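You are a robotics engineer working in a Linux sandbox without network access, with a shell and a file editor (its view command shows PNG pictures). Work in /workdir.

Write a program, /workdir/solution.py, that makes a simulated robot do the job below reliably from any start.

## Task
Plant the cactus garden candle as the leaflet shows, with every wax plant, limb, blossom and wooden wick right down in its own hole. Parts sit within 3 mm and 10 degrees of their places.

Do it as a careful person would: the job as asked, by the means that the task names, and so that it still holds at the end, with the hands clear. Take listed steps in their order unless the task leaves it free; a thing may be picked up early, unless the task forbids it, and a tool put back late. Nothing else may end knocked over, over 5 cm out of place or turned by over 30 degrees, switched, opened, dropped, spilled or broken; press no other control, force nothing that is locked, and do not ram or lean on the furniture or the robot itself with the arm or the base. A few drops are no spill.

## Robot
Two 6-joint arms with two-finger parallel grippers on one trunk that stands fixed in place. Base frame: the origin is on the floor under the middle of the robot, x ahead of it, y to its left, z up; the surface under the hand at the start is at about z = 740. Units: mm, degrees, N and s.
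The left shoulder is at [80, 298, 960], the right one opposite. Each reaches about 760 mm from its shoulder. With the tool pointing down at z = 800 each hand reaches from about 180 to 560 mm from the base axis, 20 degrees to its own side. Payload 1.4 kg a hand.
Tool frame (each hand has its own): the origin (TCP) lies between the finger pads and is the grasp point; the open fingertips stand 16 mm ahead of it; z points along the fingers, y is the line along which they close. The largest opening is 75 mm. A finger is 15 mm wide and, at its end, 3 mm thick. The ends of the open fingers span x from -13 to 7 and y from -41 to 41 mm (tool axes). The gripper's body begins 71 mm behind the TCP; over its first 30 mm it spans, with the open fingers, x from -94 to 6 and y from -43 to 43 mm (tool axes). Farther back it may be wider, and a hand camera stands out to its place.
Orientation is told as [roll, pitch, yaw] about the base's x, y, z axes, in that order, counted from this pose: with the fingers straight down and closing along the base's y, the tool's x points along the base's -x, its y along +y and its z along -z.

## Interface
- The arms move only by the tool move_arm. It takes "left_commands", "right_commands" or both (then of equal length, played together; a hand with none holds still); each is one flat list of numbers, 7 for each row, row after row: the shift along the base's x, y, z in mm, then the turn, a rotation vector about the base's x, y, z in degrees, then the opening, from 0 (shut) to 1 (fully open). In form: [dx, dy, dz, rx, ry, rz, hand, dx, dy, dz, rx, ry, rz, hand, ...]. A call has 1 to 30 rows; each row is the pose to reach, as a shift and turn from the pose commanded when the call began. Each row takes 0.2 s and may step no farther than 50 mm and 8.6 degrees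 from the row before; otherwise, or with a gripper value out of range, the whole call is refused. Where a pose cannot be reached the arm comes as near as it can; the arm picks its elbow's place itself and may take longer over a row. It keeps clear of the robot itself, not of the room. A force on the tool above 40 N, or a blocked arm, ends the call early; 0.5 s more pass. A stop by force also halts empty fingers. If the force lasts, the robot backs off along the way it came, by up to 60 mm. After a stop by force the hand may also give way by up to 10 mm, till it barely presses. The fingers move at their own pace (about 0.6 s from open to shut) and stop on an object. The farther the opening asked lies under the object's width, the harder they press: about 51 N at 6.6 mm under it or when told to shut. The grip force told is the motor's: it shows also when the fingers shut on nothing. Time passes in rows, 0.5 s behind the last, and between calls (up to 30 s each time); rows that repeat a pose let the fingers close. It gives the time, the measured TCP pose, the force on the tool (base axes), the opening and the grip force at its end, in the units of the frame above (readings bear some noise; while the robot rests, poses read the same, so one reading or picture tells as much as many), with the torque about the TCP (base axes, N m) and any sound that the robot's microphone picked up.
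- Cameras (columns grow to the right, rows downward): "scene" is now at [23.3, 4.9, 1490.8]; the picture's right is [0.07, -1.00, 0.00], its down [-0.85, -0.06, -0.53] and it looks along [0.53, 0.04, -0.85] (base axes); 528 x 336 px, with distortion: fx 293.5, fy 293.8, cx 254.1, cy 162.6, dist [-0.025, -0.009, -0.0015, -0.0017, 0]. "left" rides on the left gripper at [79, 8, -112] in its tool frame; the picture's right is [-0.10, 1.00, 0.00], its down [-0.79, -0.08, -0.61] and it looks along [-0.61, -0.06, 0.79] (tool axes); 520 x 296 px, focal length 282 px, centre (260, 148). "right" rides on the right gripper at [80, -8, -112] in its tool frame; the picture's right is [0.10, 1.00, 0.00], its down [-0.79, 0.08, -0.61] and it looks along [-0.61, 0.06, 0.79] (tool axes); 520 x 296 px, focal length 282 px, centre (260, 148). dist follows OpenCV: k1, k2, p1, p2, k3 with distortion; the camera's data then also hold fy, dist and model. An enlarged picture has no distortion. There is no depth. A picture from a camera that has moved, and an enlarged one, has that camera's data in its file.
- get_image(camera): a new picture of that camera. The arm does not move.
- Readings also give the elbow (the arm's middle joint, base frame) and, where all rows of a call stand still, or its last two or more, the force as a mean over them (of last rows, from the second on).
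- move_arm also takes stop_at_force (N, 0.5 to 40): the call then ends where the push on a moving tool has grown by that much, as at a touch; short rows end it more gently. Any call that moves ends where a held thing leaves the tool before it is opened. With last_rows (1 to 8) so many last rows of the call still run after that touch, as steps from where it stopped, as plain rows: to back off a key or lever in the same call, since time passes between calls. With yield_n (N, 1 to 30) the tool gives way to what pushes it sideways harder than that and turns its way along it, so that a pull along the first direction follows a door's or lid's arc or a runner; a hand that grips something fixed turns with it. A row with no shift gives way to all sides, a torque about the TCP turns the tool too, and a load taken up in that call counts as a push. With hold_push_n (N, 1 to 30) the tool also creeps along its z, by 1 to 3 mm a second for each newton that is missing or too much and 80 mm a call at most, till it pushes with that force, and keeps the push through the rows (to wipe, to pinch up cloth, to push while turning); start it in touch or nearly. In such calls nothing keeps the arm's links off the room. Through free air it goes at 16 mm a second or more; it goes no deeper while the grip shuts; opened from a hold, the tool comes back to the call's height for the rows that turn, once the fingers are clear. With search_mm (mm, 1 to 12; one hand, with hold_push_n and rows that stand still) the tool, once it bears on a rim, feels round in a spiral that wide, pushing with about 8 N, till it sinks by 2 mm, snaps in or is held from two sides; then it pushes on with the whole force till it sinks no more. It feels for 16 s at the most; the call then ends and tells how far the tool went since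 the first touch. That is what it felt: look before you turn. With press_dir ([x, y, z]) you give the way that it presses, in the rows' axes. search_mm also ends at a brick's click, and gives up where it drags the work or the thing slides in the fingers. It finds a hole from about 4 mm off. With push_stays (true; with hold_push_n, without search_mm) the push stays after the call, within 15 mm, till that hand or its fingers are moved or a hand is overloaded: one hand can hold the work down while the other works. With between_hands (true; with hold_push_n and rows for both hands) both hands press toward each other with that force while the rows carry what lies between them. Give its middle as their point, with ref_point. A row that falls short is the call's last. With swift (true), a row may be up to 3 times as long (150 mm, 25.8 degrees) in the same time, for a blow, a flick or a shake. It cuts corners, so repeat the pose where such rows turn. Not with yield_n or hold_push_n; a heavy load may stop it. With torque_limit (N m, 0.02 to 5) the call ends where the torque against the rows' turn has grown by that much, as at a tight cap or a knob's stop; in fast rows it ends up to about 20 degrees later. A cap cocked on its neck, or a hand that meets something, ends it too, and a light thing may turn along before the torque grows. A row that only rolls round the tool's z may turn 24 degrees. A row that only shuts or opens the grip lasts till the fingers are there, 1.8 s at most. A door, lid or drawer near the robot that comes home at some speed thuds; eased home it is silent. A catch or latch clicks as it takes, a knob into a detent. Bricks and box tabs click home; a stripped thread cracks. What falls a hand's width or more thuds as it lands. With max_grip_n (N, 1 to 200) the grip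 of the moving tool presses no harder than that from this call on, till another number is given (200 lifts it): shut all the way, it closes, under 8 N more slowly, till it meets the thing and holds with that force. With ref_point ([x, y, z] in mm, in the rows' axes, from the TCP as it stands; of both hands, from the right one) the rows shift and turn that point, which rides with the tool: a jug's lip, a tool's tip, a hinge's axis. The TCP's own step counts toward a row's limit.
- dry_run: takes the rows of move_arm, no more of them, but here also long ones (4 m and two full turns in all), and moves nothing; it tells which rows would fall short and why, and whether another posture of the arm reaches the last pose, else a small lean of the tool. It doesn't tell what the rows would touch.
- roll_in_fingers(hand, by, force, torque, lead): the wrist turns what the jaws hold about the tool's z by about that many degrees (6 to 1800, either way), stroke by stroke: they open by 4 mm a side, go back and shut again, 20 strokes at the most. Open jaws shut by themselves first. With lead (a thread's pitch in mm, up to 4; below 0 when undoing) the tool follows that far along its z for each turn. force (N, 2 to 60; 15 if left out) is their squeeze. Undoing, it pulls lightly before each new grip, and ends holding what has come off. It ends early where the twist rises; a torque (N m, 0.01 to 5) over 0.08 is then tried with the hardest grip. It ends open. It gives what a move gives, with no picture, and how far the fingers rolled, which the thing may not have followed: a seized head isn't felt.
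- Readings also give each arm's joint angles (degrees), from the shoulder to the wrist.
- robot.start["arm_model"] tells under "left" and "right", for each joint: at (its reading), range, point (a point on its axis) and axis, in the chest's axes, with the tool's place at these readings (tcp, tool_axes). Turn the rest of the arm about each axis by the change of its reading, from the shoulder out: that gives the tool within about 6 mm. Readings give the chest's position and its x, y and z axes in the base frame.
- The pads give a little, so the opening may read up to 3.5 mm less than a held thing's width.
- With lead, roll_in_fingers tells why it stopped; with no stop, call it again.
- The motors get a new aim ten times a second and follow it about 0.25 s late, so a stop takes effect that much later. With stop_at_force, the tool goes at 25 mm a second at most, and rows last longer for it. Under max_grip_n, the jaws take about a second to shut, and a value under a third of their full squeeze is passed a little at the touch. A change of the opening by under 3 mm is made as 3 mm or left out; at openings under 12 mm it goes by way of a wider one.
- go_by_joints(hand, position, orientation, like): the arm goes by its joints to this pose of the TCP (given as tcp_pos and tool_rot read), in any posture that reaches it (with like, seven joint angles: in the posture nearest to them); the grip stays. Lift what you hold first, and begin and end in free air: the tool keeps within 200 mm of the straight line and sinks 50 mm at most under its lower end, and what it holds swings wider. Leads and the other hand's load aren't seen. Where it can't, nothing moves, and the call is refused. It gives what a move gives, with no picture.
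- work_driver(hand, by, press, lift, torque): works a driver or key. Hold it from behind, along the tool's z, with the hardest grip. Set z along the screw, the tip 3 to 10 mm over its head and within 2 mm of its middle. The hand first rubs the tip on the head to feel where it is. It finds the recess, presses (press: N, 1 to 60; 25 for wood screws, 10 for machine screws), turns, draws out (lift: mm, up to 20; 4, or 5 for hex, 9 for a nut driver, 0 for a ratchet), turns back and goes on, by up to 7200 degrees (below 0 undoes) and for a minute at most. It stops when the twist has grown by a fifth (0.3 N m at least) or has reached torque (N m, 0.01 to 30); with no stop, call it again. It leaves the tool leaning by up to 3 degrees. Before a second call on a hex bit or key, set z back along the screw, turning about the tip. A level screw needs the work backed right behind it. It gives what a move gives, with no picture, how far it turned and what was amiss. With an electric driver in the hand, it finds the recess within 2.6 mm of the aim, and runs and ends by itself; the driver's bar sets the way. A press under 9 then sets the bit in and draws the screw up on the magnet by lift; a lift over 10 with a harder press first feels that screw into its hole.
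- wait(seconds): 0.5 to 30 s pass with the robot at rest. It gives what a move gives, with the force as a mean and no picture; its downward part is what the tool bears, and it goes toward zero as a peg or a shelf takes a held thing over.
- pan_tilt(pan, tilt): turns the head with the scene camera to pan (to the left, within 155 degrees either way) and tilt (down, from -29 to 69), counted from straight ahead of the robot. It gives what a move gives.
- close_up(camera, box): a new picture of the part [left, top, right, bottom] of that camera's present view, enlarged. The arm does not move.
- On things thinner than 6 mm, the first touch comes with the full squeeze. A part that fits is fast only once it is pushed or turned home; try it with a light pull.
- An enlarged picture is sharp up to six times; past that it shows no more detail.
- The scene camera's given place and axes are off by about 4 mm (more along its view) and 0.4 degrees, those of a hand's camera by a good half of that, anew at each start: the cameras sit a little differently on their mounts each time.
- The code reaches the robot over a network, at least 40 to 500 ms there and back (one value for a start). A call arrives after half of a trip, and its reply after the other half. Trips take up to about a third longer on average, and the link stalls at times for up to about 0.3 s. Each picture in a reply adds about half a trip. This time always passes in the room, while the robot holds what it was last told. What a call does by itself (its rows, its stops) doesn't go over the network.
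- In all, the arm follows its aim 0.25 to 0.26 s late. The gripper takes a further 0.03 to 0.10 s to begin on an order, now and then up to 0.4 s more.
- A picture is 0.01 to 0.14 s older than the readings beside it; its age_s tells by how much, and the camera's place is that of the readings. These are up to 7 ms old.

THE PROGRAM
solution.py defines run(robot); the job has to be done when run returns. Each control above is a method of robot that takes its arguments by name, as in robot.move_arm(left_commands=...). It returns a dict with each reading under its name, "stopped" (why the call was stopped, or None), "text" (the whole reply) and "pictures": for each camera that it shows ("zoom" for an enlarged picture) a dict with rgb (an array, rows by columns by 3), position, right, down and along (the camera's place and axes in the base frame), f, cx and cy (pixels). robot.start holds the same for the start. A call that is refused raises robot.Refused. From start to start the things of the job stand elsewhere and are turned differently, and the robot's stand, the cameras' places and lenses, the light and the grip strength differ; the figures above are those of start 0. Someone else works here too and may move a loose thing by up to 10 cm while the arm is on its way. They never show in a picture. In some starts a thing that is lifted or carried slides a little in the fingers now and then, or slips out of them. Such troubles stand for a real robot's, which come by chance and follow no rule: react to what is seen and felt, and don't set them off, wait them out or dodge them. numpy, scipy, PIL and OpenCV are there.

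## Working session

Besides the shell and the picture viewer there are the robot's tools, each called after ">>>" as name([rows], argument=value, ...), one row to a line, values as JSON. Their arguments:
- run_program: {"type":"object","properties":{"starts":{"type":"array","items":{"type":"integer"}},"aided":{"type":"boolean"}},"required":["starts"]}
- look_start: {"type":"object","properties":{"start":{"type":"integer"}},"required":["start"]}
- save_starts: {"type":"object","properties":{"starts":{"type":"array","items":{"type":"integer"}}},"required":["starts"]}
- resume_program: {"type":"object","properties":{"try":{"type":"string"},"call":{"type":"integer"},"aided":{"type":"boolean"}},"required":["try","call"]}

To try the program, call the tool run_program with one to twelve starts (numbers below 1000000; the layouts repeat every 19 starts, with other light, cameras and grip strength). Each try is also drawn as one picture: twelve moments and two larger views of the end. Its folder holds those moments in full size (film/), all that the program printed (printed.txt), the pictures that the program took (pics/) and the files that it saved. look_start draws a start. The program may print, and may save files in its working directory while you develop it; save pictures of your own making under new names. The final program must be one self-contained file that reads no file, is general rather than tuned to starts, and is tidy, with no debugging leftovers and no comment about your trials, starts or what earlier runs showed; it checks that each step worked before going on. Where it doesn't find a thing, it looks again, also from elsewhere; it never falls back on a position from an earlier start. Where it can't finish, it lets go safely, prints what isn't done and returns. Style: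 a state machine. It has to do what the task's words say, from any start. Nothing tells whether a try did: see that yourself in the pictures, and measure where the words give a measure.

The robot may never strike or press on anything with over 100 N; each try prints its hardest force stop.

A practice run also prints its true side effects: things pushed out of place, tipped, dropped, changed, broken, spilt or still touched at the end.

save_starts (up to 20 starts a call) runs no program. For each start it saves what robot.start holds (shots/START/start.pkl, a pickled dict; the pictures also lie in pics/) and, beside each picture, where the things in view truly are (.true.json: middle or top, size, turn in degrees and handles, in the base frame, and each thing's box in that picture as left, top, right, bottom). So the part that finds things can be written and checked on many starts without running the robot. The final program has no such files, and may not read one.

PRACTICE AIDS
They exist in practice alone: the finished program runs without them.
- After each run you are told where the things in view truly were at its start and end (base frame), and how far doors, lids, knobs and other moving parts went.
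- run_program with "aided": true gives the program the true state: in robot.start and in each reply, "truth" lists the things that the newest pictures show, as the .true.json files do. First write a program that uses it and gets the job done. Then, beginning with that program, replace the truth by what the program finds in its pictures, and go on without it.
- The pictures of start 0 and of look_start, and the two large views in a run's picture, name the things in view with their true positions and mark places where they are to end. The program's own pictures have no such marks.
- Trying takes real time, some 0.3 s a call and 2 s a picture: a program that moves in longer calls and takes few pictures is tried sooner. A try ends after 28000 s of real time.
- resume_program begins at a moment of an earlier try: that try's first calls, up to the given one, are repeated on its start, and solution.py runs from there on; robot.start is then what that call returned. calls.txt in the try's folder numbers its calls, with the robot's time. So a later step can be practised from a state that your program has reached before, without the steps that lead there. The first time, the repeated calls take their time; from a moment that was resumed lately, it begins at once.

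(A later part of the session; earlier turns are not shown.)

View /workdir/tmp/o.png

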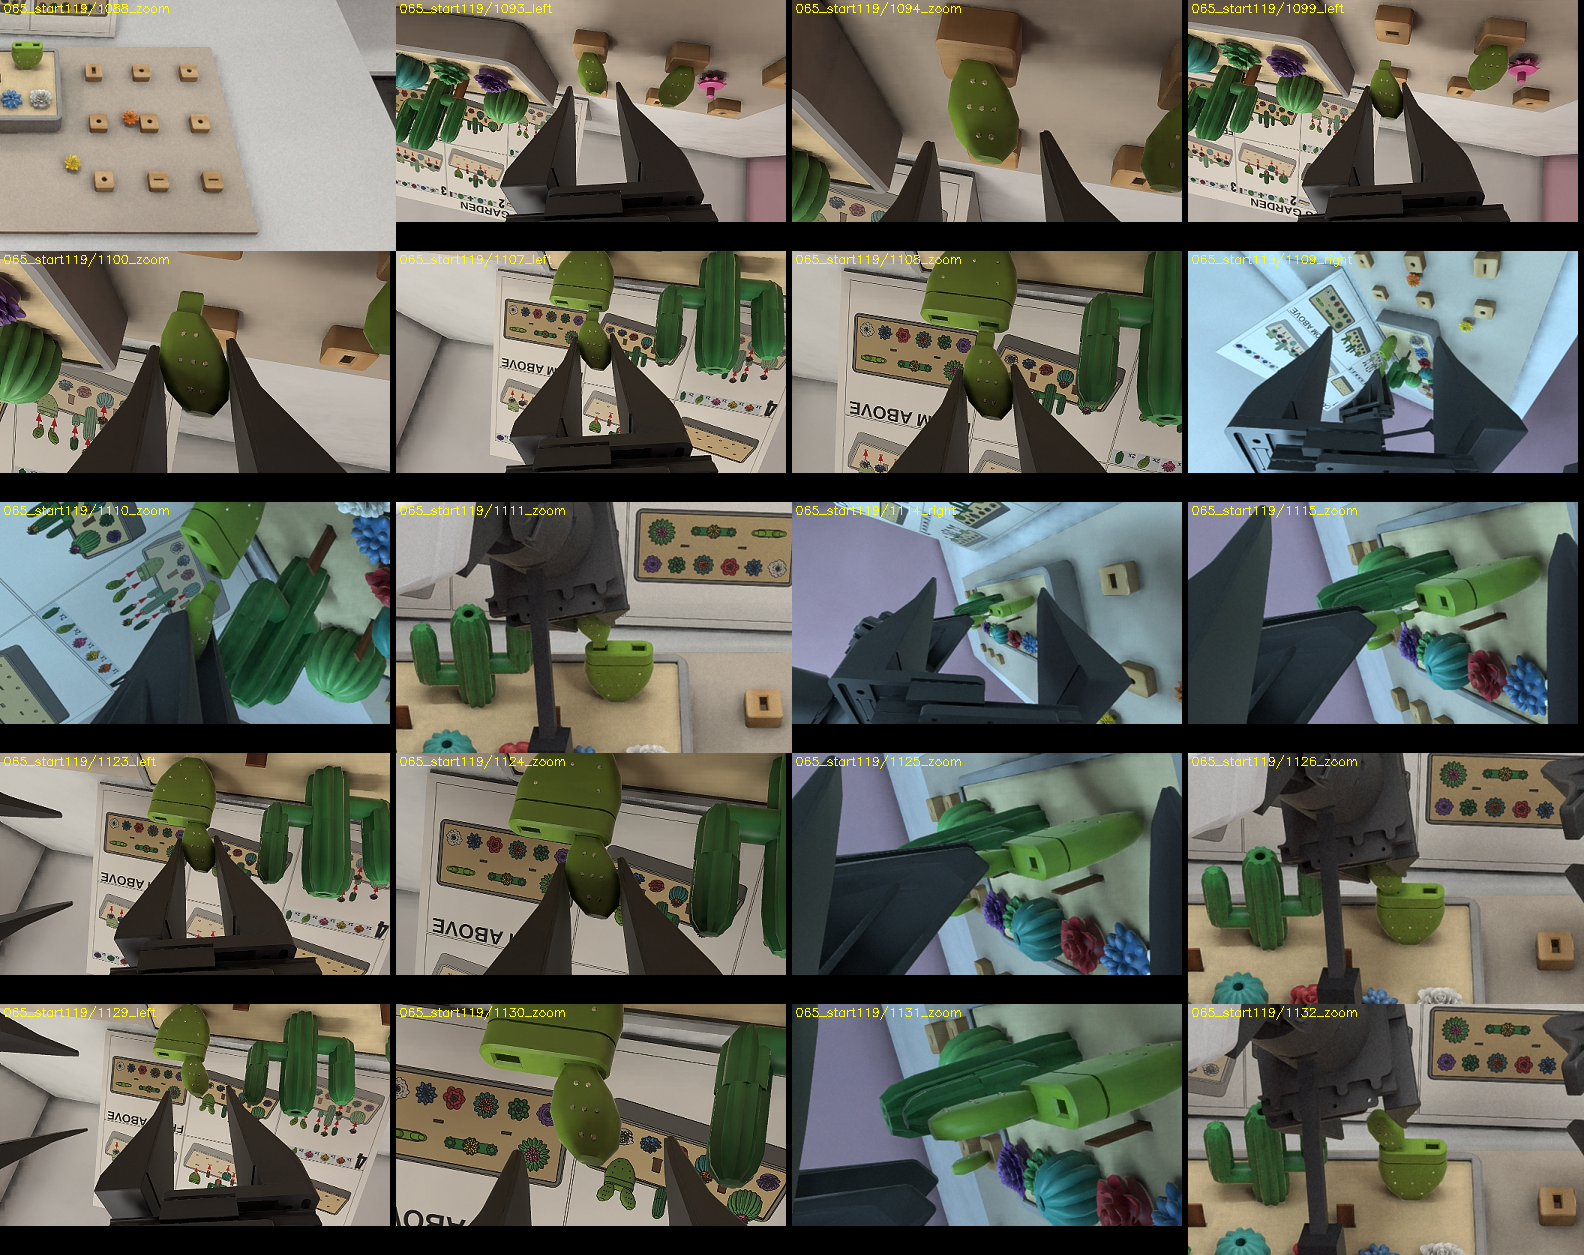

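```bash
cd /workdir; P=runs/065_start119/pics; python mont.py tmp/o.png 4 0.75 $(ls $P | grep png | awk -F_ '$1>=1143 && $1<=1205' | sort -n | sed "s#^#$P/#" | head -28)
```

```text
(no output)
```

View /workdir/tmp/o.png

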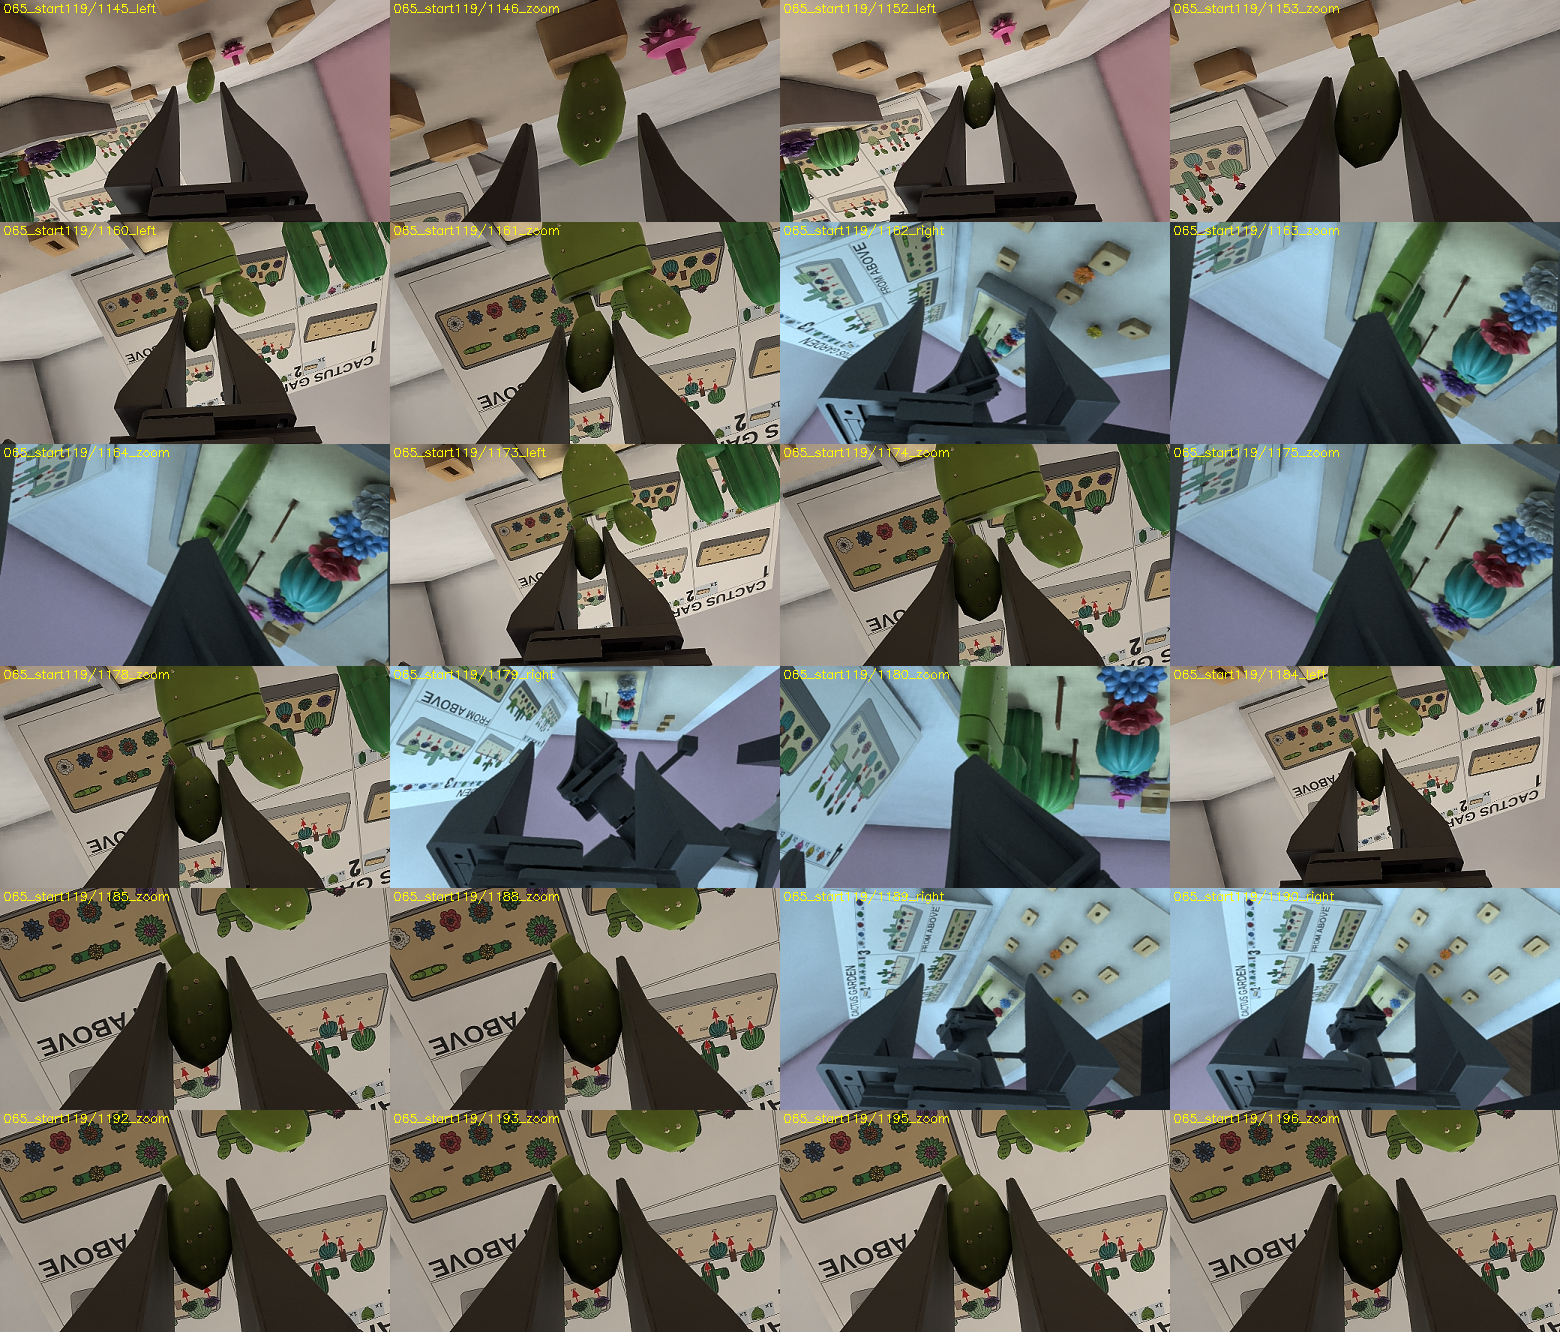

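```bash
cd /workdir; P=runs/065_start119/pics; awk '$2>1850 && $2<1960' runs/065_start119/calls.txt | awk '{printf "%s:%s ", $1, substr($4,1,5)} END{print ""}' | fold -w 220; ls $P | grep png | awk -F_ '$1>=1440' | sort -n | tr '\n' ' '
```

```text
1380:move_ 1381:dry_r 1382:move_ 1383:move_ 1384:close 1385:close 1386:close 1387:move_ 1388:dry_r 1389:move_ 1390:move_ 1391:get_i 1392:close 1393:close 1394:move_ 1395:move_ 1396:move_ 1397:move_ 1398:get_i 1399:close 
1400:close 1401:dry_r 1402:move_ 1403:go_by 1404:wait 1405:move_ 1406:move_ 1407:dry_r 1408:move_ 1409:move_ 1410:close 1411:close 1412:close 1413:close 1414:close 1415:close 1416:close 1417:close 1418:close 1419:close 1
420:close 1421:dry_r 1422:move_ 1423:dry_r 1424:move_ 1425:get_i 1426:close 1427:get_i 1428:close 1429:close 1430:move_ 1431:dry_r 1432:move_ 1433:dry_r 1434:move_ 1435:move_ 1436:get_i 1437:close 1438:move_ 1439:move_ 1
440:move_ 1441:move_ 1442:move_ 1443:go_by 1444:wait 1445:move_ 1446:move_ 1447:dry_r 1448:move_ 1449:move_ 1450:close 1451:close 1452:close 1453:close 1454:close 1455:close 1456:close 1457:close 1458:close 1459:close 14
60:close 
1440_zoom.png 1443_zoom.png 1444_right.png 1445_zoom.png 1451_zoom.png 1452_zoom.png 1453_zoom.png 1458_left.png 1459_zoom.png 1460_zoom.png 1465_left.png 1466_zoom.png 1467_zoom.png 1477_zoom.png 1478_zoom.png 1479_zoom.png 1480_zoom.png 1481_zoom.png 1482_zoom.png 1483_zoom.png 1484_zoom.png 1485_zoom.png 1486_zoom.png 1487_zoom.png 1493_left.png 1494_zoom.png 1495_right.png 1496_zoom.png 1497_zoom.png 1504_right.png 1505_zoom.png 1518_zoom.png 1519_zoom.png 1520_zoom.png 1521_zoom.png 1522_zoom.png 1523_zoom.png 1524_zoom.png 1525_zoom.png 1526_zoom.png 1527_zoom.png 1528_zoom.png 1533_left.png 1534_left.png 1535_zoom.png 1536_right.png 1537_zoom.png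 1538_zoom.png 1543_zoom.png 1544_zoom.png 1545_zoom.png 1550_left.png 1551_zoom.png 1552_right.png 1553_zoom.png 1554_zoom.png 1559_zoom.png 1560_zoom.png 1561_zoom.png 1567_left.png 1568_left.png 1569_zoom.png 1570_right.png 1571_zoom.png 1572_zoom.png 1577_left.png 1578_left.png 1579_zoom.png 1580_right.png 1581_zoom.png 1586_left.png 1587_left.png 1588_zoom.png 1589_right.png 1590_zoom.png 1591_zoom.png 1592_zoom.png 1593_zoom.png 1594_zoom.png 1595_zoom.png 1596_zoom.png 1597_zoom.png 1598_zoom.png 1599_zoom.png 1600_zoom.png 1601_zoom.png 1602_zoom.png 1603_zoom.png 1604_zoom.png 1605_zoom.png 1606_zoom.png 1607_zoom.png 1608_zoom.png 1609_zoom.png 1610_zoom.png 1611_zoom.png 1616_left.png 1617_zoom.png 1618_right.png 1619_zoom.png 1624_left.png 1625_left.png 1626_zoom.png 1627_right.png 1628_zoom.png 1629_zoom.png 1630_zoom.png 1631_zoom.png 1632_zoom.png 1633_zoom.png 1634_zoom.png 1635_zoom.png 1636_zoom.png 1637_zoom.png 1638_zoom.png 1639_zoom.png 1640_zoom.png 1645_zoom.png 1646_zoom.png 1647_zoom.png 
```

```bash
cd /workdir; P=runs/065_start119/pics; python mont.py tmp/o.png 4 0.75 $(for k in 1458_left 1459_zoom 1460_zoom 1465_left 1466_zoom 1467_zoom 1494_zoom 1496_zoom 1497_zoom 1504_right 1505_zoom 1535_zoom 1537_zoom 1538_zoom 1551_zoom 1553_zoom; do echo $P/$k.png; done)
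```

```text
(no output)
```

View /workdir/tmp/o.png

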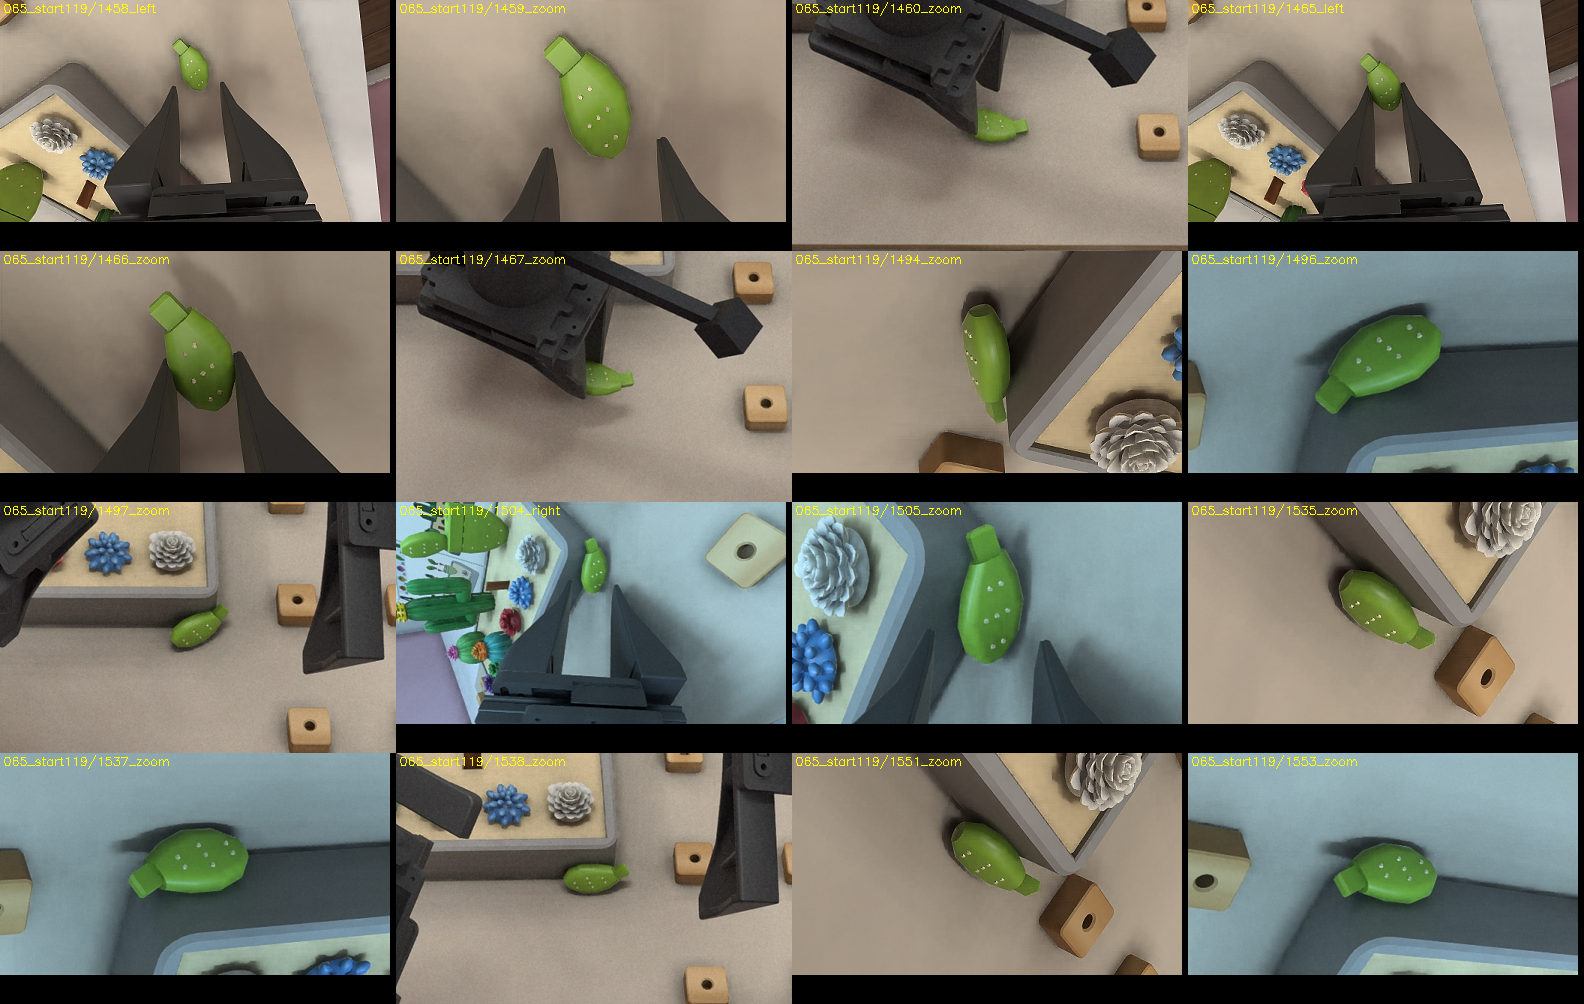

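```bash
cd /workdir; for d in runs/05[0-9]_* runs/06[0-9]_*; do n=$(grep -c planted$ $d/printed.txt); nd=$(grep -c "Not done" $d/printed.txt); echo -n "$(basename $d | sed s/start//):$n/$nd "; done | fold -w 200; echo; cat runs/05[5-9]_*/printed.txt runs/06[0-9]_*/printed.txt | grep -v "planted$" | sed 's/[0-9]\+/N/g' | sed -E 's/^(green|lime|teal|purple|red|blue|white|pink|yellow|orange|brown) //' | cut -c1-130 | sort | uniq -c | sort -rn | head -70
```

```text
050_97:0/0 051_97:0/0 052_97:0/0 053_97:0/0 054_106:0/0 054_107:0/0 054_108:0/0 054_109:0/0 054_110:0/0 054_111:0/0 054_112:0/0 054_113:0/0 060_112:0/0 061_112:0/0 062_112:0/0 063_112:0/0 064_110:0/0 
064_112:0/0 064_115:0/0 064_117:0/0 064_120:0/0 064_124:0/0 064_125:0/0 064_128:0/0 065_114:18/0 065_116:18/0 065_118:18/0 065_119:16/1 065_121:18/0 065_122:18/0 065_123:18/0 065_126:18/0 
      8 planted N missing [] real N cpu N mem N
      5 the left arm did not get through: stopped in row N (left hand): the force on the tool passed its limit at N N (the readings are fr
      3 small pad: it is not seen in the fingers
      3 small pad line_up the left arm does not reach there @ N
      3 [-N.N  N.N  N.N  N.N  -N.N -N.N] [-N.N  N.N  N.N  N.N  -N.N -N.N] [N.N, N.N, N.N, N.N, N.N, N.N, N.N] [-N.N, N.N, N.N] [N.N, -N.N,
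      3 [-N.N  N.N  N.N  N.N  -N.N -N.N] [-N.N  N.N  N.N  N.N  -N.N -N.N] [N.N, N.N, N.N, N.N, N.N, N.N, N.N] [-N.N, N.N, -N.N] [-N.N, -N.
      2 small pad: the left arm did not get through: stopped in row N (left hand): the held thing left the tool; the commanded pose is now
      2 blossom: it has not gone into its hole
      1 wick: it is not seen to sit in its hole
      1 trunk: the fingers have not closed on it
      1 trunk: it is not seen before the fingers
      1 taken
      1 t: N.N
      1 stops so far: N, the hardest at N N
      1 stopped in row N (left hand): the force on the tool passed its limit at N N (the readings are from after the stop); the commanded 
      1 small pad: the right arm did not get through: stopped in row N (right hand): the held thing left the tool; the commanded pose is n
      1 small pad: it has not gone into its hole
      1 small pad insert the left arm does not reach there @ N
      1 rose: it is not seen before the fingers
      1 rose pick it is not seen before the fingers @ N
      1 rose insert it has not gone into its hole @ N
      1 right_wrist_force: [N.N, N.N, -N.N]
      1 right_torque: [-N.N, -N.N, -N.N]
      1 right_tool_rot: [-N.N, -N.N, N.N]
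      1 right_tcp_pos: [N.N, -N.N, N.N]
      1 right_joint angles: [N.N, -N.N, N.N, N.N, -N.N, N.N, -N.N]
      1 right_gripper_force: N.N
      1 right_finger_gap: N.N
      1 right_elbow: [N.N, -N.N, N.N]
      1 plump rosette: it is not seen before the fingers
      1 plump rosette: it has not gone into its hole
      1 plump rosette pick it is not seen before the fingers @ N
      1 pale rosette pick it is not seen before the fingers @ N
      1 left_wrist_force: [-N.N, N.N, -N.N]
      1 left_torque: [-N.N, N.N, -N.N]
      1 left_tool_rot: [-N.N, -N.N, N.N]
      1 left_tcp_pos: [N.N, -N.N, N.N]
      1 left_joint angles: [N.N, N.N, N.N, N.N, N.N, N.N, N.N]
      1 left_gripper_force: N.N
      1 left_finger_gap: N.N
      1 left_elbow: [N.N, N.N, N.N]
      1 left joints allow a turn about the tool's z of: [N.N, -N.N]
      1 heading, wrist less
      1 heading, roll N
      1 heading
      1 head pan, tilt: [N.N, N.N]
      1 every row is in reach
      1 chest position: [-N.N, N.N, N.N]
      1 chest axes: [[N.N, N.N, N.N], [N.N, N.N, N.N], [N.N, N.N, N.N]]
      1 blossom release the right arm did not get through: stopped in row N (right hand): the held thing left the  @ N
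      1 arm pick the fingers have not closed on it @ N
      1 arm pick it is not seen before the fingers @ N
      1 [-N.N  N.N  N.N  N.N  -N.N -N.N] [-N.N -N.N -N.N -N.  -N.  -N.N] [-N.N, N.N, -N.N] [-N.N, -N.N, N.N]
      1 [-N.N  N.N  N.N  N.N  -N.N -N.N] [-N.N -N.N -N.N  N.N  N.  -N.N] [-N.N, N.N, -N.N] [-N.N, -N.N, N.N]
      1 [-N.N  N.N  N.N  N.N  -N.N -N.N] [-N.N -N.N  N.N -N.N -N.  -N.N] [-N.N, N.N, -N.N] [N.N, N.N, N.N]
      1 [-N.N  N.N  N.N  N.N  -N.N -N.N] [-N.N -N.N  N.N -N.N -N.  -N.N] [-N.N, N.N, -N.N] [-N.N, -N.N, N.N]
      1 [-N.N  N.N  N.N  N.N  -N.N -N.N] [-N.N -N.N  N.N -N.N  N.N  N.N] [-N.N, N.N, -N.N] [-N.N, -N.N, -N.N]
      1 [-N.N  N.N  N.N  N.N  -N.N -N.N] [-N.N -N.N  N.N -N.   N.N  N.N] [-N.N, N.N, -N.N] [-N.N, -N.N, -N.N]
      1 [-N.N  N.N  N.N  N.N  -N.N -N.N] [-N.N -N.N  N.N  N.N -N.  -N.N] [-N.N, N.N, -N.N] [-N.N, -N.N, N.N]
      1 [-N.N  N.N  N.N  N.N  -N.N -N.N] [-N.N  N.N -N.N -N.N  N.N  N.N] [-N.N, N.N, -N.N] [-N.N, -N.N, N.N]
      1 [-N.N  N.N  N.N  N.N  -N.N -N.N] [-N.N  N.N -N.N  N.N  N.N  N.N] [-N.N, N.N, -N.N] [N.N, -N.N, N.N]
      1 [-N.N  N.N  N.N  N.N  -N.N -N.N] [-N.N  N.N -N.   N.N  N.   N.N] [-N.N, N.N, -N.N] [N.N, -N.N, -N.N]
      1 [-N.N  N.N  N.N  N.N  -N.N -N.N] [-N.N  N.N  N.N -N.N  N.N -N.N] [N.N, -N.N, -N.N] [-N.N, N.N, -N.N]
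      1 [-N.N  N.N  N.N  N.N  -N.N -N.N] [-N.N  N.N  N.N  N.N  -N.N -N.N] [N.N, N.N, N.N, N.N, N.N, N.N, N.N] [N.N, N.N, -N.N] [-N.N, -N.N
      1 [-N.N  N.N  N.N  N.N  -N.N -N.N] [-N.N  N.N  N.N  N.N  -N.N -N.N] [N.N, N.N, N.N, N.N, N.N, N.N, N.N] [-N.N, N.N, -N.N] [N.N, -N.N
      1 [-N.N  N.N  N.N  N.N  -N.N -N.N] [-N.N  N.   N.N  N.N  -N.N -N.N] [N.N, N.N, N.N, N.N, N.N, N.N, N.N] [-N.N, N.N, -N.N] [-N.N, -N.
      1 [-N.N  N.N  N.N  N.N  -N.N -N.N] [-N.  -N.N  N.N -N.N -N.  -N.N] [-N.N, N.N, N.N] [-N.N, -N.N, N.N]
      1 [-N.N  N.N  N.N  N.N  -N.N -N.N] [-N.  -N.N  N.N -N.N  N.N  N.N] [-N.N, N.N, -N.N] [-N.N, -N.N, N.N]
      1 [-N.N  N.N  N.N  N.N  -N.N -N.N] [-N.  -N.N  N.   N.  -N.  -N.N] [-N.N, N.N, -N.N] [-N.N, N.N, N.N]
      1 [-N.N  N.N  N.N  N.N  -N.N -N.N] [-N.   N.N  N.N  N.N  -N.N -N.N] [N.N, N.N, N.N, N.N, N.N, N.N, N.N] [N.N, -N.N, N.N] [N.N, N.N, cat: 'runs/05[5-9]_*/printed.txt': No such file or directory
```

```bash
cd /workdir; cat src/25_shapes.py | head -112; cat src/75_goals.py; cat src/26_gripper.py
```

```text
# --------------------------------------------------------------- the parts
# A part's frame has its origin on the top of its peg and z along its axis.
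class Solid:
    """A convex body. Each corner may tell how far the true outline strays from it."""

    def __init__(self, points):
        points = np.asarray(points, float)
        hull = ConvexHull(points[:, :3])
        self.corners = points[hull.vertices, :3]
        self.stray = points[hull.vertices, 3] if points.shape[1] > 3 else np.zeros(len(hull.vertices))
        self.faces = points[hull.simplices, :3]
        self.planes = np.unique(hull.equations.round(4), axis=0)


def ring(z, rx, stray=0.2, ry=None, x=0.0):
    a = np.arange(20) * np.pi / 10
    return np.c_[x + rx * np.cos(a), (ry or rx) * np.sin(a), np.full(20, z), np.full(20, stray)]


def turned(*profile, x=0.0):
    """A round body from rows of height, radius and, if it is ragged, stray."""
    return Solid(np.vstack([ring(*row, x=x) for row in profile]))


def block(xs, ys, zs, stray=0.15):
    return Solid([(x, y, z, stray) for x in xs for y in ys for z in zs])


def round_peg(stray=0.12):
    return turned((1, 3, stray), (-8, 3, stray), (-9, 2, stray))


def flat_peg(width, thickness):
    return Solid([(sx * (width / 2 - cut), sy * (thickness / 2 - cut), z, 0.15)
                  for sx in (-1, 1) for sy in (-1, 1) for z, cut in ((1, 0), (-8, 0), (-9, 1))])


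def branch(x, z):
    across = np.vstack([ring(end, 7.3, 0.4) for end in (0, x)])[:, [2, 1, 0, 3]] + [0, 0, z - 17, 0]
    return [Solid(across), turned((z - 23, 6, 0.6), (z - 18, 8.5, 0.4), (z, 8.5, 0.3), x=x)]


def rosette(*head, stray=0.2):
    return [round_peg(stray), turned((0, 10.5, stray), (1.5, 13, stray), (3.5, 13, stray)),
            turned(*[(z, radius, 1) for z, radius in head])]


LEAVES = (4.5, 13.7), (7.5, 15.6), (12, 13.3), (17.5, 4.5)
SOLIDS = {
    "large barrel": [round_peg(), turned(*[(z, radius, 0.5) for z, radius in (
        (0, 17), (4, 21.7), (10, 24.4), (17, 24.7), (23, 23.6), (28, 21.3), (33, 16.3), (38, 5.5))])],
    "small barrel": [round_peg(), turned(*[(z, radius, 0.5) for z, radius in (
        (0, 12.8), (3, 16.4), (8, 18.3), (14, 18.6), (21, 16.2), (25, 11.5), (28, 5.5))])],
    "trunk": [flat_peg(12, 5), turned((0, 12.7, 0.4), (76, 12.7, 0.4), (82, 10.8, 0.4), (87, 6.5, 0.4)),
              *branch(-32, 41), *branch(32, 53)],
    "large pad": [flat_peg(12, 5), Solid(np.vstack(
        [ring(z, rx, 0.6, ry) for z, rx, ry in ((0, 10, 5), (8, 16.5, 6.3), (18, 21.5, 7), (33, 24, 7))]
        + [ring(z, 6.8, 0.3, x=x) for z in (43, 52.6) for x in (-16, 16)]))],
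    "small pad": [flat_peg(8, 4), Solid(np.vstack(
        [ring(z, rx, 0.3, ry, x) for z, rx, ry, x in ((0, 6, 3.6, 0), (7, 9.4, 4.6, 2), (16, 12.2, 5.2, 5.1),
                                                     (26, 10.6, 4.8, 7.8), (32.4, 4.4, 2.8, 9.8))]))],
    "wick": [block((-6, 6), (-1, 1), (-11, 23), 0.4)],
    "arm": [round_peg(), turned((0, 8.4, 0.3), (21, 8.5, 0.3), (27, 7.1, 0.3), (31, 3.8, 0.3))],
    "blossom": [round_peg(), turned((0, 7), (1.3, 9.3), (2.5, 9.3)),
                turned((3, 11, 0.8), (6, 10.5, 0.8), (11, 5.7, 0.8), (13, 2, 0.8))],
    "leafy rosette": rosette(*LEAVES),
    "pale rosette": rosette(*LEAVES, stray=3),
    "plump rosette": rosette((3, 14), (6, 15.4), (12, 11.4), (18, 4)),
    "rose": rosette((5, 13), (10, 15.4), (15, 11.9), (18, 5)),
}
SOLE = turned((0, 10.5), (1.5, 13))
PETALLED = [kind for kind in SOLIDS if "rose" in kind or kind == "blossom"]
# The radii of the smooth undersides of parts that are rough above.
SOLES = dict.fromkeys(PETALLED, 11.5) | {"blossom": 8, "large barrel": 14, "small barrel": 10}
# The heights and radii of balls that come close to the ribbed parts.
BALLS = {"large barrel": (15.5, 23.5), "small barrel": (11.5, 17.7)}
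MIDDLES = {kind: np.array([0, 0, max(solid.corners[:, 2].max() for solid in solids) / 2 - 3])
           for kind, solids in SOLIDS.items()}
PEG_MIDDLE = np.array([0, 0, -5.0])
# In how many turns about its axis a part looks the same; a round one counts 36.
SYMMETRY = {kind: 36 for kind in SOLIDS} | {"trunk": 1, "small pad": 1, "large pad": 2, "wick": 2}
SPINS = {count: frame(axis_turn(2, np.arange(count) * 360 / count)) for count in (1, 2, 36)}
SIZES = {kind: np.linalg.norm(np.ptp(np.vstack([solid.corners for solid in solids]), axis=0))
         for kind, solids in SOLIDS.items()}
PEGS = {kind: ROUND for kind in SOLIDS} | {"trunk": WIDE_SLOT, "large pad": WIDE_SLOT,
                                           "small pad": SHORT_SLOT, "wick": THIN_SLOT}
# The poses in which a part can sit in the trough or in a stand.
SEATS = {kind: np.array([frame(axis_turn(2, yaw + turn), at) for at, size, yaw in HOLES if size == PEGS[kind]
                         for turn in ((0, 180) if SYMMETRY[kind] == 1 else (0,))]) for kind in SOLIDS}


def attitudes(spins):
    """Turns of a part in steps of about 30 degrees, with so many degrees of spin about its axis."""
    return [axis_turn(2, heading) @ axis_turn(1, tilt) @ axis_turn(2, spin)
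            for tilt, headings in ((0, 1), (30, 8), (50, 12), (90, 16), (135, 10), (180, 1))
            for heading in np.arange(headings) * 360 / headings for spin in range(0, spins, 30)]


ATTITUDES = {1: attitudes(360), 2: attitudes(180), 36: attitudes(1)}


def unlike(kind, A, B):
    """Degrees between two turns of a part, as far as they can be told apart."""
    traces = np.einsum("ij,nji->n", A.T @ B, SPINS[SYMMETRY[kind]][:, :3, :3])
    cos = A[:, 2] @ B[:, 2] if SYMMETRY[kind] > 2 else (traces.max() - 1) / 2
    return np.degrees(np.arccos(np.clip(cos, -1, 1)))


def same_place(kind, A, B, distance, degrees):
    return np.linalg.norm(A[:3, 3] - B[:3, 3]) < distance and unlike(kind, A[:3, :3], B[:3, :3]) < degrees


# ------------------------------------------------------------------ the job
@dataclass(eq=False)
class Goal:
    """A hole that the leaflet shows a part in: in the trough, or on the part of another goal."""
    step: int
    name: str
    place: np.ndarray
    carrier: object = None
    part: Part = None
    failures: float = 0

    def ready(self):
        return not self.carrier or self.carrier.part is not None and self.carrier.part.pose is not None

    @property
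    def kind(self):
        return self.name.split(" ", 1)[1]

    def poses(self):
        """The pose that the leaflet shows and, at a cost, one that looks the same."""
        pose = self.carrier.part.pose @ self.place if self.carrier else self.place
        return [(pose, 0.0)] + [(pose @ SPINS[2][1], 25.0)] * (SYMMETRY[self.kind] == 2)

    def holds(self, pose, distance, degrees):
        return pose is not None and self.ready() and same_place(self.kind, pose, self.poses()[0][0], distance, degrees)


def leaflet_goals():
    """The leaflet's steps: the cacti and wicks, then the rosettes, then the limbs and blossoms."""
    def in_trough(step, name, hole):
        return Goal(step, name, frame(axis_turn(2, -90), (*TROUGH_HOLES[hole][:2], WAX)))

    def on(carrier, name, x, z, yaw=0):
        return Goal(4, name, frame(axis_turn(2, yaw), (x, 0, z)), carrier)

    barrel, trunk, pad, _, _, small = first = [in_trough(2, name, hole) for name, hole in (
        ("green large barrel", "large barrel"), ("green trunk", "trunk"), ("lime large pad", "large pad"),
        ("brown wick", "left wick"), ("brown wick", "right wick"), ("teal small barrel", "small barrel"))]
    rosettes = [in_trough(3, f"{colour} {kind}", colour + " rosette") for kind, colour in KIT if "rose" in kind]
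    return first + rosettes + [on(trunk, "green arm", -32, 41), on(trunk, "green arm", 32, 53),
                               on(pad, "lime small pad", -12.5, 53, 180), on(pad, "lime small pad", 12.5, 53),
                               on(trunk, "yellow blossom", 0, 87), on(barrel, "pink blossom", 0, 38),
                               on(small, "orange blossom", 0, 28)]


# ------------------------------------------------------ the robot's outline
# A body is a list of solids with their frames.
def loft(*sections):
    """A solid through rectangles, each given as z, its two x and its two y."""
    return Solid([(x, y, z, 0.15) for z, xs, ys in sections for x in xs for y in ys])


def finger(side):
    """The pieces of one finger in the tool's frame, with the gripper shut."""
    rows = [(16, (-4, 5.5), (0, 2)), (14, (-6.5, 6.7), (0, 2.4)), (-10, (-28, 6.7), (0.6, 6.8)),
            (-35, (-52, 6.7), (2.5, 15)), (-58, (-92, 6.7), (4, 26)), (-71, (-92, 6.7), (4, 26))]
    rows = [(z, xs, side * np.array(ys)) for z, xs, ys in rows]
    return [loft(*rows[:3]), loft(*rows[2:4]), loft(*rows[3:])]


def housing(side):
    """The gripper's case, its motor, and the camera on its stalk."""
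    camera = frame(axis_turn(1, -37.6) @ axis_turn(2, 6 * side), [79.5, 8 * side, -112])
    stalk = (8 * side - 6, 8 * side + 6)
    return [block((-94, 6), (-43, 43), (-101, -71)), loft((-100, (-80, -8), (-36, 36)), (-205, (-80, -8), (-36, 36))),
            Solid(apply(camera, block((-12, 12), (-12, 12), (-23, 1)).corners)), block((-10, 85), stalk, (-130, -105))]


FINGERS = {side: finger(side) for side in (1, -1)}
HOUSING = {hand: housing(side) for hand, side in SIDE.items()}
LINKS = [block((-45, 45), (-42, 42), (-50, 305)),
         loft((-38, (-45, 275), (-35, 35)), (35, (-55, 275), (-35, 35)), (80, (-30, 70), (-40, 40))),
         block((-30, 108), (-34, 34), (-34, 86))]
SHOULDER = block((-58, 58), (-58, 58), (-80, 45))


def gripper(hand, tool, opening):
    return ([(solid, tool @ frame(p=[0, side * opening / 2, 0])) for side in FINGERS for solid in FINGERS[side]]
            + [(solid, tool) for solid in HOUSING[hand]])
```

```bash
cd /workdir; ls runs | tr '\n' ' ' | fold -w 200; echo; for d in runs/0[3-6]*; do l=$(grep "^planted" $d/printed.txt | head -1 | cut -d' ' -f2-8 | cut -c1-50); [ -n "$l" ] && echo "$(basename $d) $l"; done | grep -v "18 missing \[\]"; df -h /workdir | tail -1; cat src/dev4.py
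```

```text
002_start1 003_start7 004_start7 005_start7 006_start5 007_start0 007_start1 007_start2 007_start3 008_start0 008_start1 008_start2 008_start3 008_start4 008_start5 008_start6 008_start7 008_start8 00
8_start9 009_start10 009_start11 009_start12 009_start13 009_start14 009_start15 009_start16 009_start17 009_start18 010_start9 011_start1 011_start9 012_start1 013_start9 014_start17 014_start4 015_s
tart15 015_start9 016_start15 017_start0 017_start10 017_start12 017_start18 017_start3 017_start7 018_start10 018_start15 018_start9 019_start15 020_start15 021_start10 022_start0 022_start15 022_sta
rt3 022_start7 023_start0 023_start1 023_start2 023_start3 023_start4 023_start5 024_start10 024_start11 024_start12 024_start13 024_start14 024_start16 024_start17 024_start18 024_start5 024_start6 0
24_start8 024_start9 025_start0 025_start1 026_start0 027_start8 027_start9 028_start9 029_start9 030_start9 031_start20 031_start22 031_start24 031_start25 031_start29 031_start31 031_start32 031_sta
rt34 032_start2 033_start2 034_start0 034_start1 034_start2 034_start3 034_start4 034_start5 034_start6 034_start7 034_start8 034_start9 035_start38 035_start40 035_start42 035_start45 035_start46 035
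_start47 035_start49 035_start52 035_start54 035_start55 036_start0 036_start1 036_start10 036_start13 036_start14 036_start15 036_start16 036_start3 036_start6 036_start8 037_start0 037_start1 037_st
art10 037_start13 037_start14 037_start15 037_start16 037_start3 037_start6 037_start8 038_start58 038_start60 038_start62 038_start63 038_start65 038_start67 038_start69 038_start70 038_start72 038_s
tart75 039_start76 039_start77 039_start79 039_start81 039_start82 039_start84 039_start86 039_start89 039_start91 039_start94 040_start84 041_start82 042_start84 043_start82 044_start101 044_start78 
044_start80 044_start83 044_start85 044_start87 044_start88 044_start90 044_start92 044_start93 045_start83 046_start100 046_start102 046_start103 046_start104 046_start105 046_start95 046_start96 046
_start97 046_start98 046_start99 047_start97 048_start97 049_start97 050_start97 051_start97 052_start97 053_start97 054_start106 054_start107 054_start108 054_start109 054_start110 054_start111 054_s
tart112 054_start113 060_start112 061_start112 062_start112 063_start112 064_start110 064_start112 064_start115 064_start117 064_start120 064_start124 064_start125 064_start128 065_start114 065_start1
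16 065_start118 065_start119 065_start121 065_start122 065_start123 065_start126 
031_start20 17 missing ['yellow blossom'] real 3173 cpu
031_start22 14 missing ['lime small pad', 'yellow blossom',
031_start25 15 missing ['lime small pad', 'lime small
031_start29 9 missing ['brown wick', 'white pale rosette',
034_start0 0 missing ['lime large pad', 'lime small
034_start1 0 missing ['brown wick'] real 2411 cpu
034_start2 1 missing ['lime small pad'] real 2642
034_start3 0 missing ['brown wick'] real 2375 cpu
034_start4 1 missing ['lime small pad'] real 2504
034_start5 0 missing ['brown wick'] real 2756 cpu
034_start6 1 missing ['lime small pad'] real 2523
034_start7 0 missing ['brown wick'] real 2739 cpu
034_start8 1 missing ['lime small pad'] real 1207
034_start9 0 missing ['brown wick'] real 2743 cpu
035_start54 17 missing ['yellow blossom'] real 2400 cpu
036_start0 2 missing ['lime small pad', 'lime small
036_start1 4 missing [] real 873 cpu 111
036_start10 3 missing ['green trunk'] real 2632 cpu
036_start13 4 missing [] real 968 cpu 109
036_start14 4 missing [] real 1529 cpu 134
036_start15 4 missing [] real 1031 cpu 135
036_start16 2 missing ['green trunk', 'lime small pad']
036_start3 4 missing [] real 1264 cpu 152
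036_start6 4 missing [] real 1217 cpu 126
036_start8 4 missing [] real 1140 cpu 108
037_start0 4 missing [] real 813 cpu 93
037_start1 4 missing [] real 884 cpu 110
037_start10 4 missing [] real 1380 cpu 118
037_start13 4 missing [] real 864 cpu 102
037_start14 4 missing [] real 947 cpu 108
037_start15 4 missing [] real 984 cpu 132
037_start16 4 missing [] real 891 cpu 97
037_start3 4 missing [] real 1002 cpu 143
037_start6 4 missing [] real 956 cpu 104
037_start8 4 missing [] real 1052 cpu 125
038_start58 17 missing ['green arm'] real 2754 cpu
038_start60 17 missing ['yellow blossom'] real 2246 cpu
038_start62 17 missing ['yellow blossom'] real 2568 cpu
038_start63 17 missing ['pink blossom'] real 2721 cpu
038_start67 17 missing ['lime small pad'] real 2596
038_start72 17 missing ['yellow blossom'] real 2412 cpu
038_start75 17 missing ['yellow blossom'] real 2757 cpu
039_start82 17 missing ['white pale rosette'] real 2975
039_start84 14 missing ['green trunk', 'green arm', 'green
042_start84 2 missing ['lime large pad', 'brown wick',
043_start82 11 missing ['green arm', 'green arm', 'lime
044_start83 14 missing ['green trunk', 'green arm', 'green
045_start83 3 missing ['brown wick', 'brown wick', 'teal
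054_start110 17 missing ['orange blossom'] real 3752 cpu
/dev/vda        252G   23G   60G  28% /


# ---- dev harness: logging of states, fits and creeps; checkpoints for resume
import copy
_identify=Room.identify
def identify(self,colour,X,radius,*a):
    before=set(self.missing()); ok=_identify(self,colour,X,radius,*a); new=before-set(self.missing())
    note('   identify',colour,X.round(),[(str(p),p.pose[:3,3].round(1),p.pose[:3,2].round(2),round(p.merit,2)) for p in new]); return ok
Room.identify=identify
TRACE=open('trace.txt','w'); CALLS=[0]; FITS=[]; T0=time.time()
def note(*a):
    print(*a,file=TRACE,flush=True)
_call=Link.call
def call(self,name,**k):
    CALLS[0]+=1; r=_call(self,name,**k)
    if 'truth' in r: self.truth=r['truth']
    if name=='move_arm' and 'out of reach' in r['text']: note('   !!',[l for l in r['text'].split('\n') if 'out of reach' in l])
    if name=='move_arm' and (r['stopped'] or 'sound' in r['text'] or 'thud' in r['text'] or 'click' in r['text']): note('   !!',r['stopped'],[l for l in r['text'].split('\n') if 'sound' in l or 'thud' in l or 'click' in l])
    return r
Link.call=call
def rel(A,B):
    D=inverse(A)@B; return '%s %s'%(D[:3,3].round(1),np.degrees(rotvec(D[:3,:3])).round(1))
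_fit_part=fit_part; LAST=[None]
def fit_part(*a,**k):
    LAST.append(_fit_part(*a,**k)); del LAST[:-2]; return LAST[-1]
_refit=Room.refit
def refit(self,part,views,*a,**k):
    before=part.pose; packed=[pack(v) for v in views]; others=[(p.kind,p.colour,p.pose) for p in self.parts]; sl=[v.slack for v in views]
    for d in packed: d['hand']=d['hand'].name if d['hand'] else None
    del LAST[:]; ok=_refit(self,part,views,*a,**k); far=len(LAST)>1 and LAST[1].merit>LAST[0].merit+0.04; f=LAST[int(far)] if LAST else None
    if not views: note('   refit NO VIEWS'); return ok
    D=f.pose@inverse(before)
    note('   refit#%d %s %s agree %.2f clash %.2f spill %.2f moved'%(len(FITS),part,str(ok)+' FAR'*int(far),f.agree,f.clash,f.spill),(f.pose[:3,3]-before[:3,3]).round(1),np.degrees(rotvec(D[:3,:3])).round(1),
         ' '.join('%s(%.1f)%s'%(v.hand.name[0] if v.hand else 's',s,m.round(1)) for v,s,m in zip(views,sl,f.shifts)))
    FITS.append(1); os.makedirs('fits',exist_ok=True)
    for d in packed: d['rgb']=cv2.imencode('.png',d['rgb'])[1]
    pickle.dump(dict(views=packed,part=self.parts.index(part),before=before,after=f.pose,shifts=f.shifts,parts=others,args=a,kw=k,leaflet=self.leaflet[0][1],ok=ok),open('fits/%03d.pkl'%(len(FITS)-1),'wb'))
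    return ok
Room.refit=refit
def wrap(cls,name):
    f=getattr(cls,name)
    def g(self,*a,**k):
        r=f(self,*a,**k); note('   ',self.name[0],name,r.round(1) if r is not None else a[0],'gap',self.read('finger_gap') if name=='grip' else '','F',self.read('wrist_force')); return r
    setattr(cls,name,g)
wrap(Hand,'creep')
_press=Hand.press
def press(self,T,at,force,sway=0):
    _press(self,T,at,force,sway); note('    press',force,sway,'part at',(self.part.pose[:3,3]-at).round(1) if self.part else '','F',self.read('wrist_force'))
Hand.press=press
_anchor=Hand.anchor
def anchor(self):
    d=apart(forward(self.name,self.aim),self.link.tools[self.name])[0]; _anchor(self); note('    anchor',self.name,'%.1f'%d)
Hand.anchor=anchor
KLOG=[]
_send=Hand.send
def send(self,rows,**k):
    _send(self,rows,**k); KLOG.append((self.name,self.aim,self.joints(),self.read('wrist_force'),self.read('torque'))); pickle.dump(KLOG,open('k.pkl','wb'))
Hand.send=send
_grip=Hand.grip
def grip(self,o,**k):
    _grip(self,o,**k)
    if o==0: note('    closed',self.name,self.read('finger_gap'),self.read('gripper_force'))
Hand.grip=grip
def light(v):
    w=View.__new__(View); w.f,w.centre,w.pose,w.given,w.size,w.cast,w.slack=v.f,v.centre,v.pose,v.given,v.size,v.cast,v.slack; return w.__dict__
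def heavy(d):
    w=View.__new__(View); w.__dict__.update(d); return w
def calstate(c): return dict(errors=c.errors,doubt=c.doubt,sightings=[(r,light(v),X,s) for r,v,X,s in c.sightings])
def setcal(c,d): c.errors,c.doubt,c.sightings=d['errors'],d['doubt'],[(r,heavy(v),X,s) for r,v,X,s in d['sightings']]
def checkpoint(job,name):
    r=job.room; idx=lambda p: None if p is None else r.parts.index(p)
    S=state(r); S.update(calls=CALLS[0],name=name,free=r.link.free,readings={k:v for k,v in r.link.readings.items() if k not in('pictures','truth')},tools=r.link.tools,
        headcal=calstate(r.head.calibration),wide=light(r.head.wide),goals=[(idx(g.part),g.failures) for g in job.goals],goal=job.goals.index(job.goal) if job.goal else None,part=idx(job.part),
        flags={k:getattr(job,k) for k in('ready','inspected','plans','misses')},doubt=[p.doubtful for p in r.parts],grasp=job.grasp,way=job.way and dict(job.way.__dict__,hand=job.way.hand and job.way.hand.name),
        more={h.name:dict(cal=calstate(h.calibration),part=idx(h.part),**{k:getattr(h,k) for k in('opening','hold','width','cast','lag','side','play')}) for h in r.hands})
    os.makedirs('cp',exist_ok=True); pickle.dump(S,open('cp/%d.pkl'%CALLS[0],'wb'))
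def restore(robot,path):
    S=pickle.load(open(path,'rb')); robot_start=robot.start
    class Shim:
        Refused=robot.Refused; start=pickle.load(open(glob.glob('/workdir/shots/*/start.pkl')[0],'rb'))
    job=Job(Shim()); r=job.room; r.link.robot=robot; r.link.readings=S['readings']; r.link.tools=S['tools']; r.link.base=S['base']; r.link.free=S['free']; r.wary=False
    r.leaflet=[(LEAFLET[0],S['leaflet'])]; setcal(r.head.calibration,S['headcal']); r.head.wide=heavy(S['wide']); CALLS[0]=S['calls']
    P=lambda k: None if k is None else r.parts[k]
    for p,(T,m) in zip(r.parts,S['parts']): p.pose,p.merit=T,m
    for h in r.hands:
        d=S['hands'][h.name]; h.mount,h.given_mount,h.aim=d['mount'],d['given'],d['aim']; m=dict(S['more'][h.name]); setcal(h.calibration,m.pop('cal')); h.part=P(m.pop('part')); h.__dict__.update(m)
    for g,(k,f) in zip(job.goals,S['goals']): g.part,g.failures=P(k),f
    job.goal=None if S['goal'] is None else job.goals[S['goal']]; job.part=P(S['part']); job.grasp=S.get('grasp',S['way'] and S['way']['grasp'])
    if S['way']: job.way=Way(**dict(S['way'],hand=next((h for h in r.hands if h.name==S['way']['hand']),None)))
    job.ready=True; job.__dict__.update(S.get('flags',{}))
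    r.sockets=[(g.name,g.poses()[0][0]) for g in job.goals if g.carrier and g.ready()]
    for p,d in zip(r.parts,S.get('doubt',[])): p.doubtful=d
    return job,S['name']
def lean(T): return np.degrees(np.arccos(-T[2,2]))
def drive(job,name,stop=lambda job,name:False):
    state=getattr(job,name); t0=time.process_time()
    while state and not stop(job,state.__name__):
        name=state.__name__
        if name in('choose','line_up','hand_over','take_stock','inspect','set_down'): checkpoint(job,name)
        w=job.way; extra=''
        if name=='pick': extra='%s %s cost %.1f lean %.0f w %.0f at %s tilt %.0f'%(job.part,w.hand.name,w.cost,lean(job.part.pose@w.grasp),w.width,job.part.pose[:3,3].round(0),np.degrees(np.arccos(job.part.pose[2,2].clip(-1,1))))
        if name=='line_up': extra='cost %.1f lean %.0f to %s'%(w.cost,lean(w.target@w.grasp),w.target[:3,3].round(0))
        if name=='hand_over': extra='cost %.1f w %.0f'%(w.cost,w.next_width)
        note('%s @%d t%.0f cpu%.0f'%(name,CALLS[0],job.room.link.readings['t'],time.process_time()-t0),extra)
        try: state=state()
        except Exception as trouble:
            if not isinstance(trouble,(Trouble,job.room.link.robot.Refused)):
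                import traceback; note(traceback.format_exc()); print('BUG',traceback.format_exc()[-400:]); job.troubles+=3
            note('   TROUBLE',trouble); print(job.part,name,str(trouble)[:90],'@',CALLS[0]); state=job.recover; job.troubles+=1 if job.ready else 15
    print('planted',sum(g.part is not None for g in job.goals),'missing',[g.name for g in job.goals if not g.part],'real %.0f cpu %.0f mem %d'%(time.time()-T0,time.process_time()-t0,__import__('resource').getrusage(0).ru_maxrss/1000))
_print=print
def print(*a,**k):
    if 'file' in k or not str(a[0]).endswith(': planted'): _print(*a,**k)
def run(robot):
    path=open('/workdir/tmp/resume.txt').read().strip() if robot.start['t']>1 else None
    job,name=restore(robot,path) if path else (Job(robot),'get_ready')
    drive(job,name,STOP)
_lay=lay_holes
def lay_holes(*a):
    r=_lay(*a); note('   holes %.1f shift %.1f'%(r[0],np.linalg.norm(apply(r[1],ROUND_STANDS)-ROUND_STANDS,axis=1).max())); return r
_withdraw=Hand.withdraw
def withdraw(self,terrain):
    z=self.tool()[2,3]; ok=_withdraw(self,terrain); note('    withdraw',ok,'%.0f'%(self.tool()[2,3]-z)); return ok
Hand.withdraw=withdraw
```

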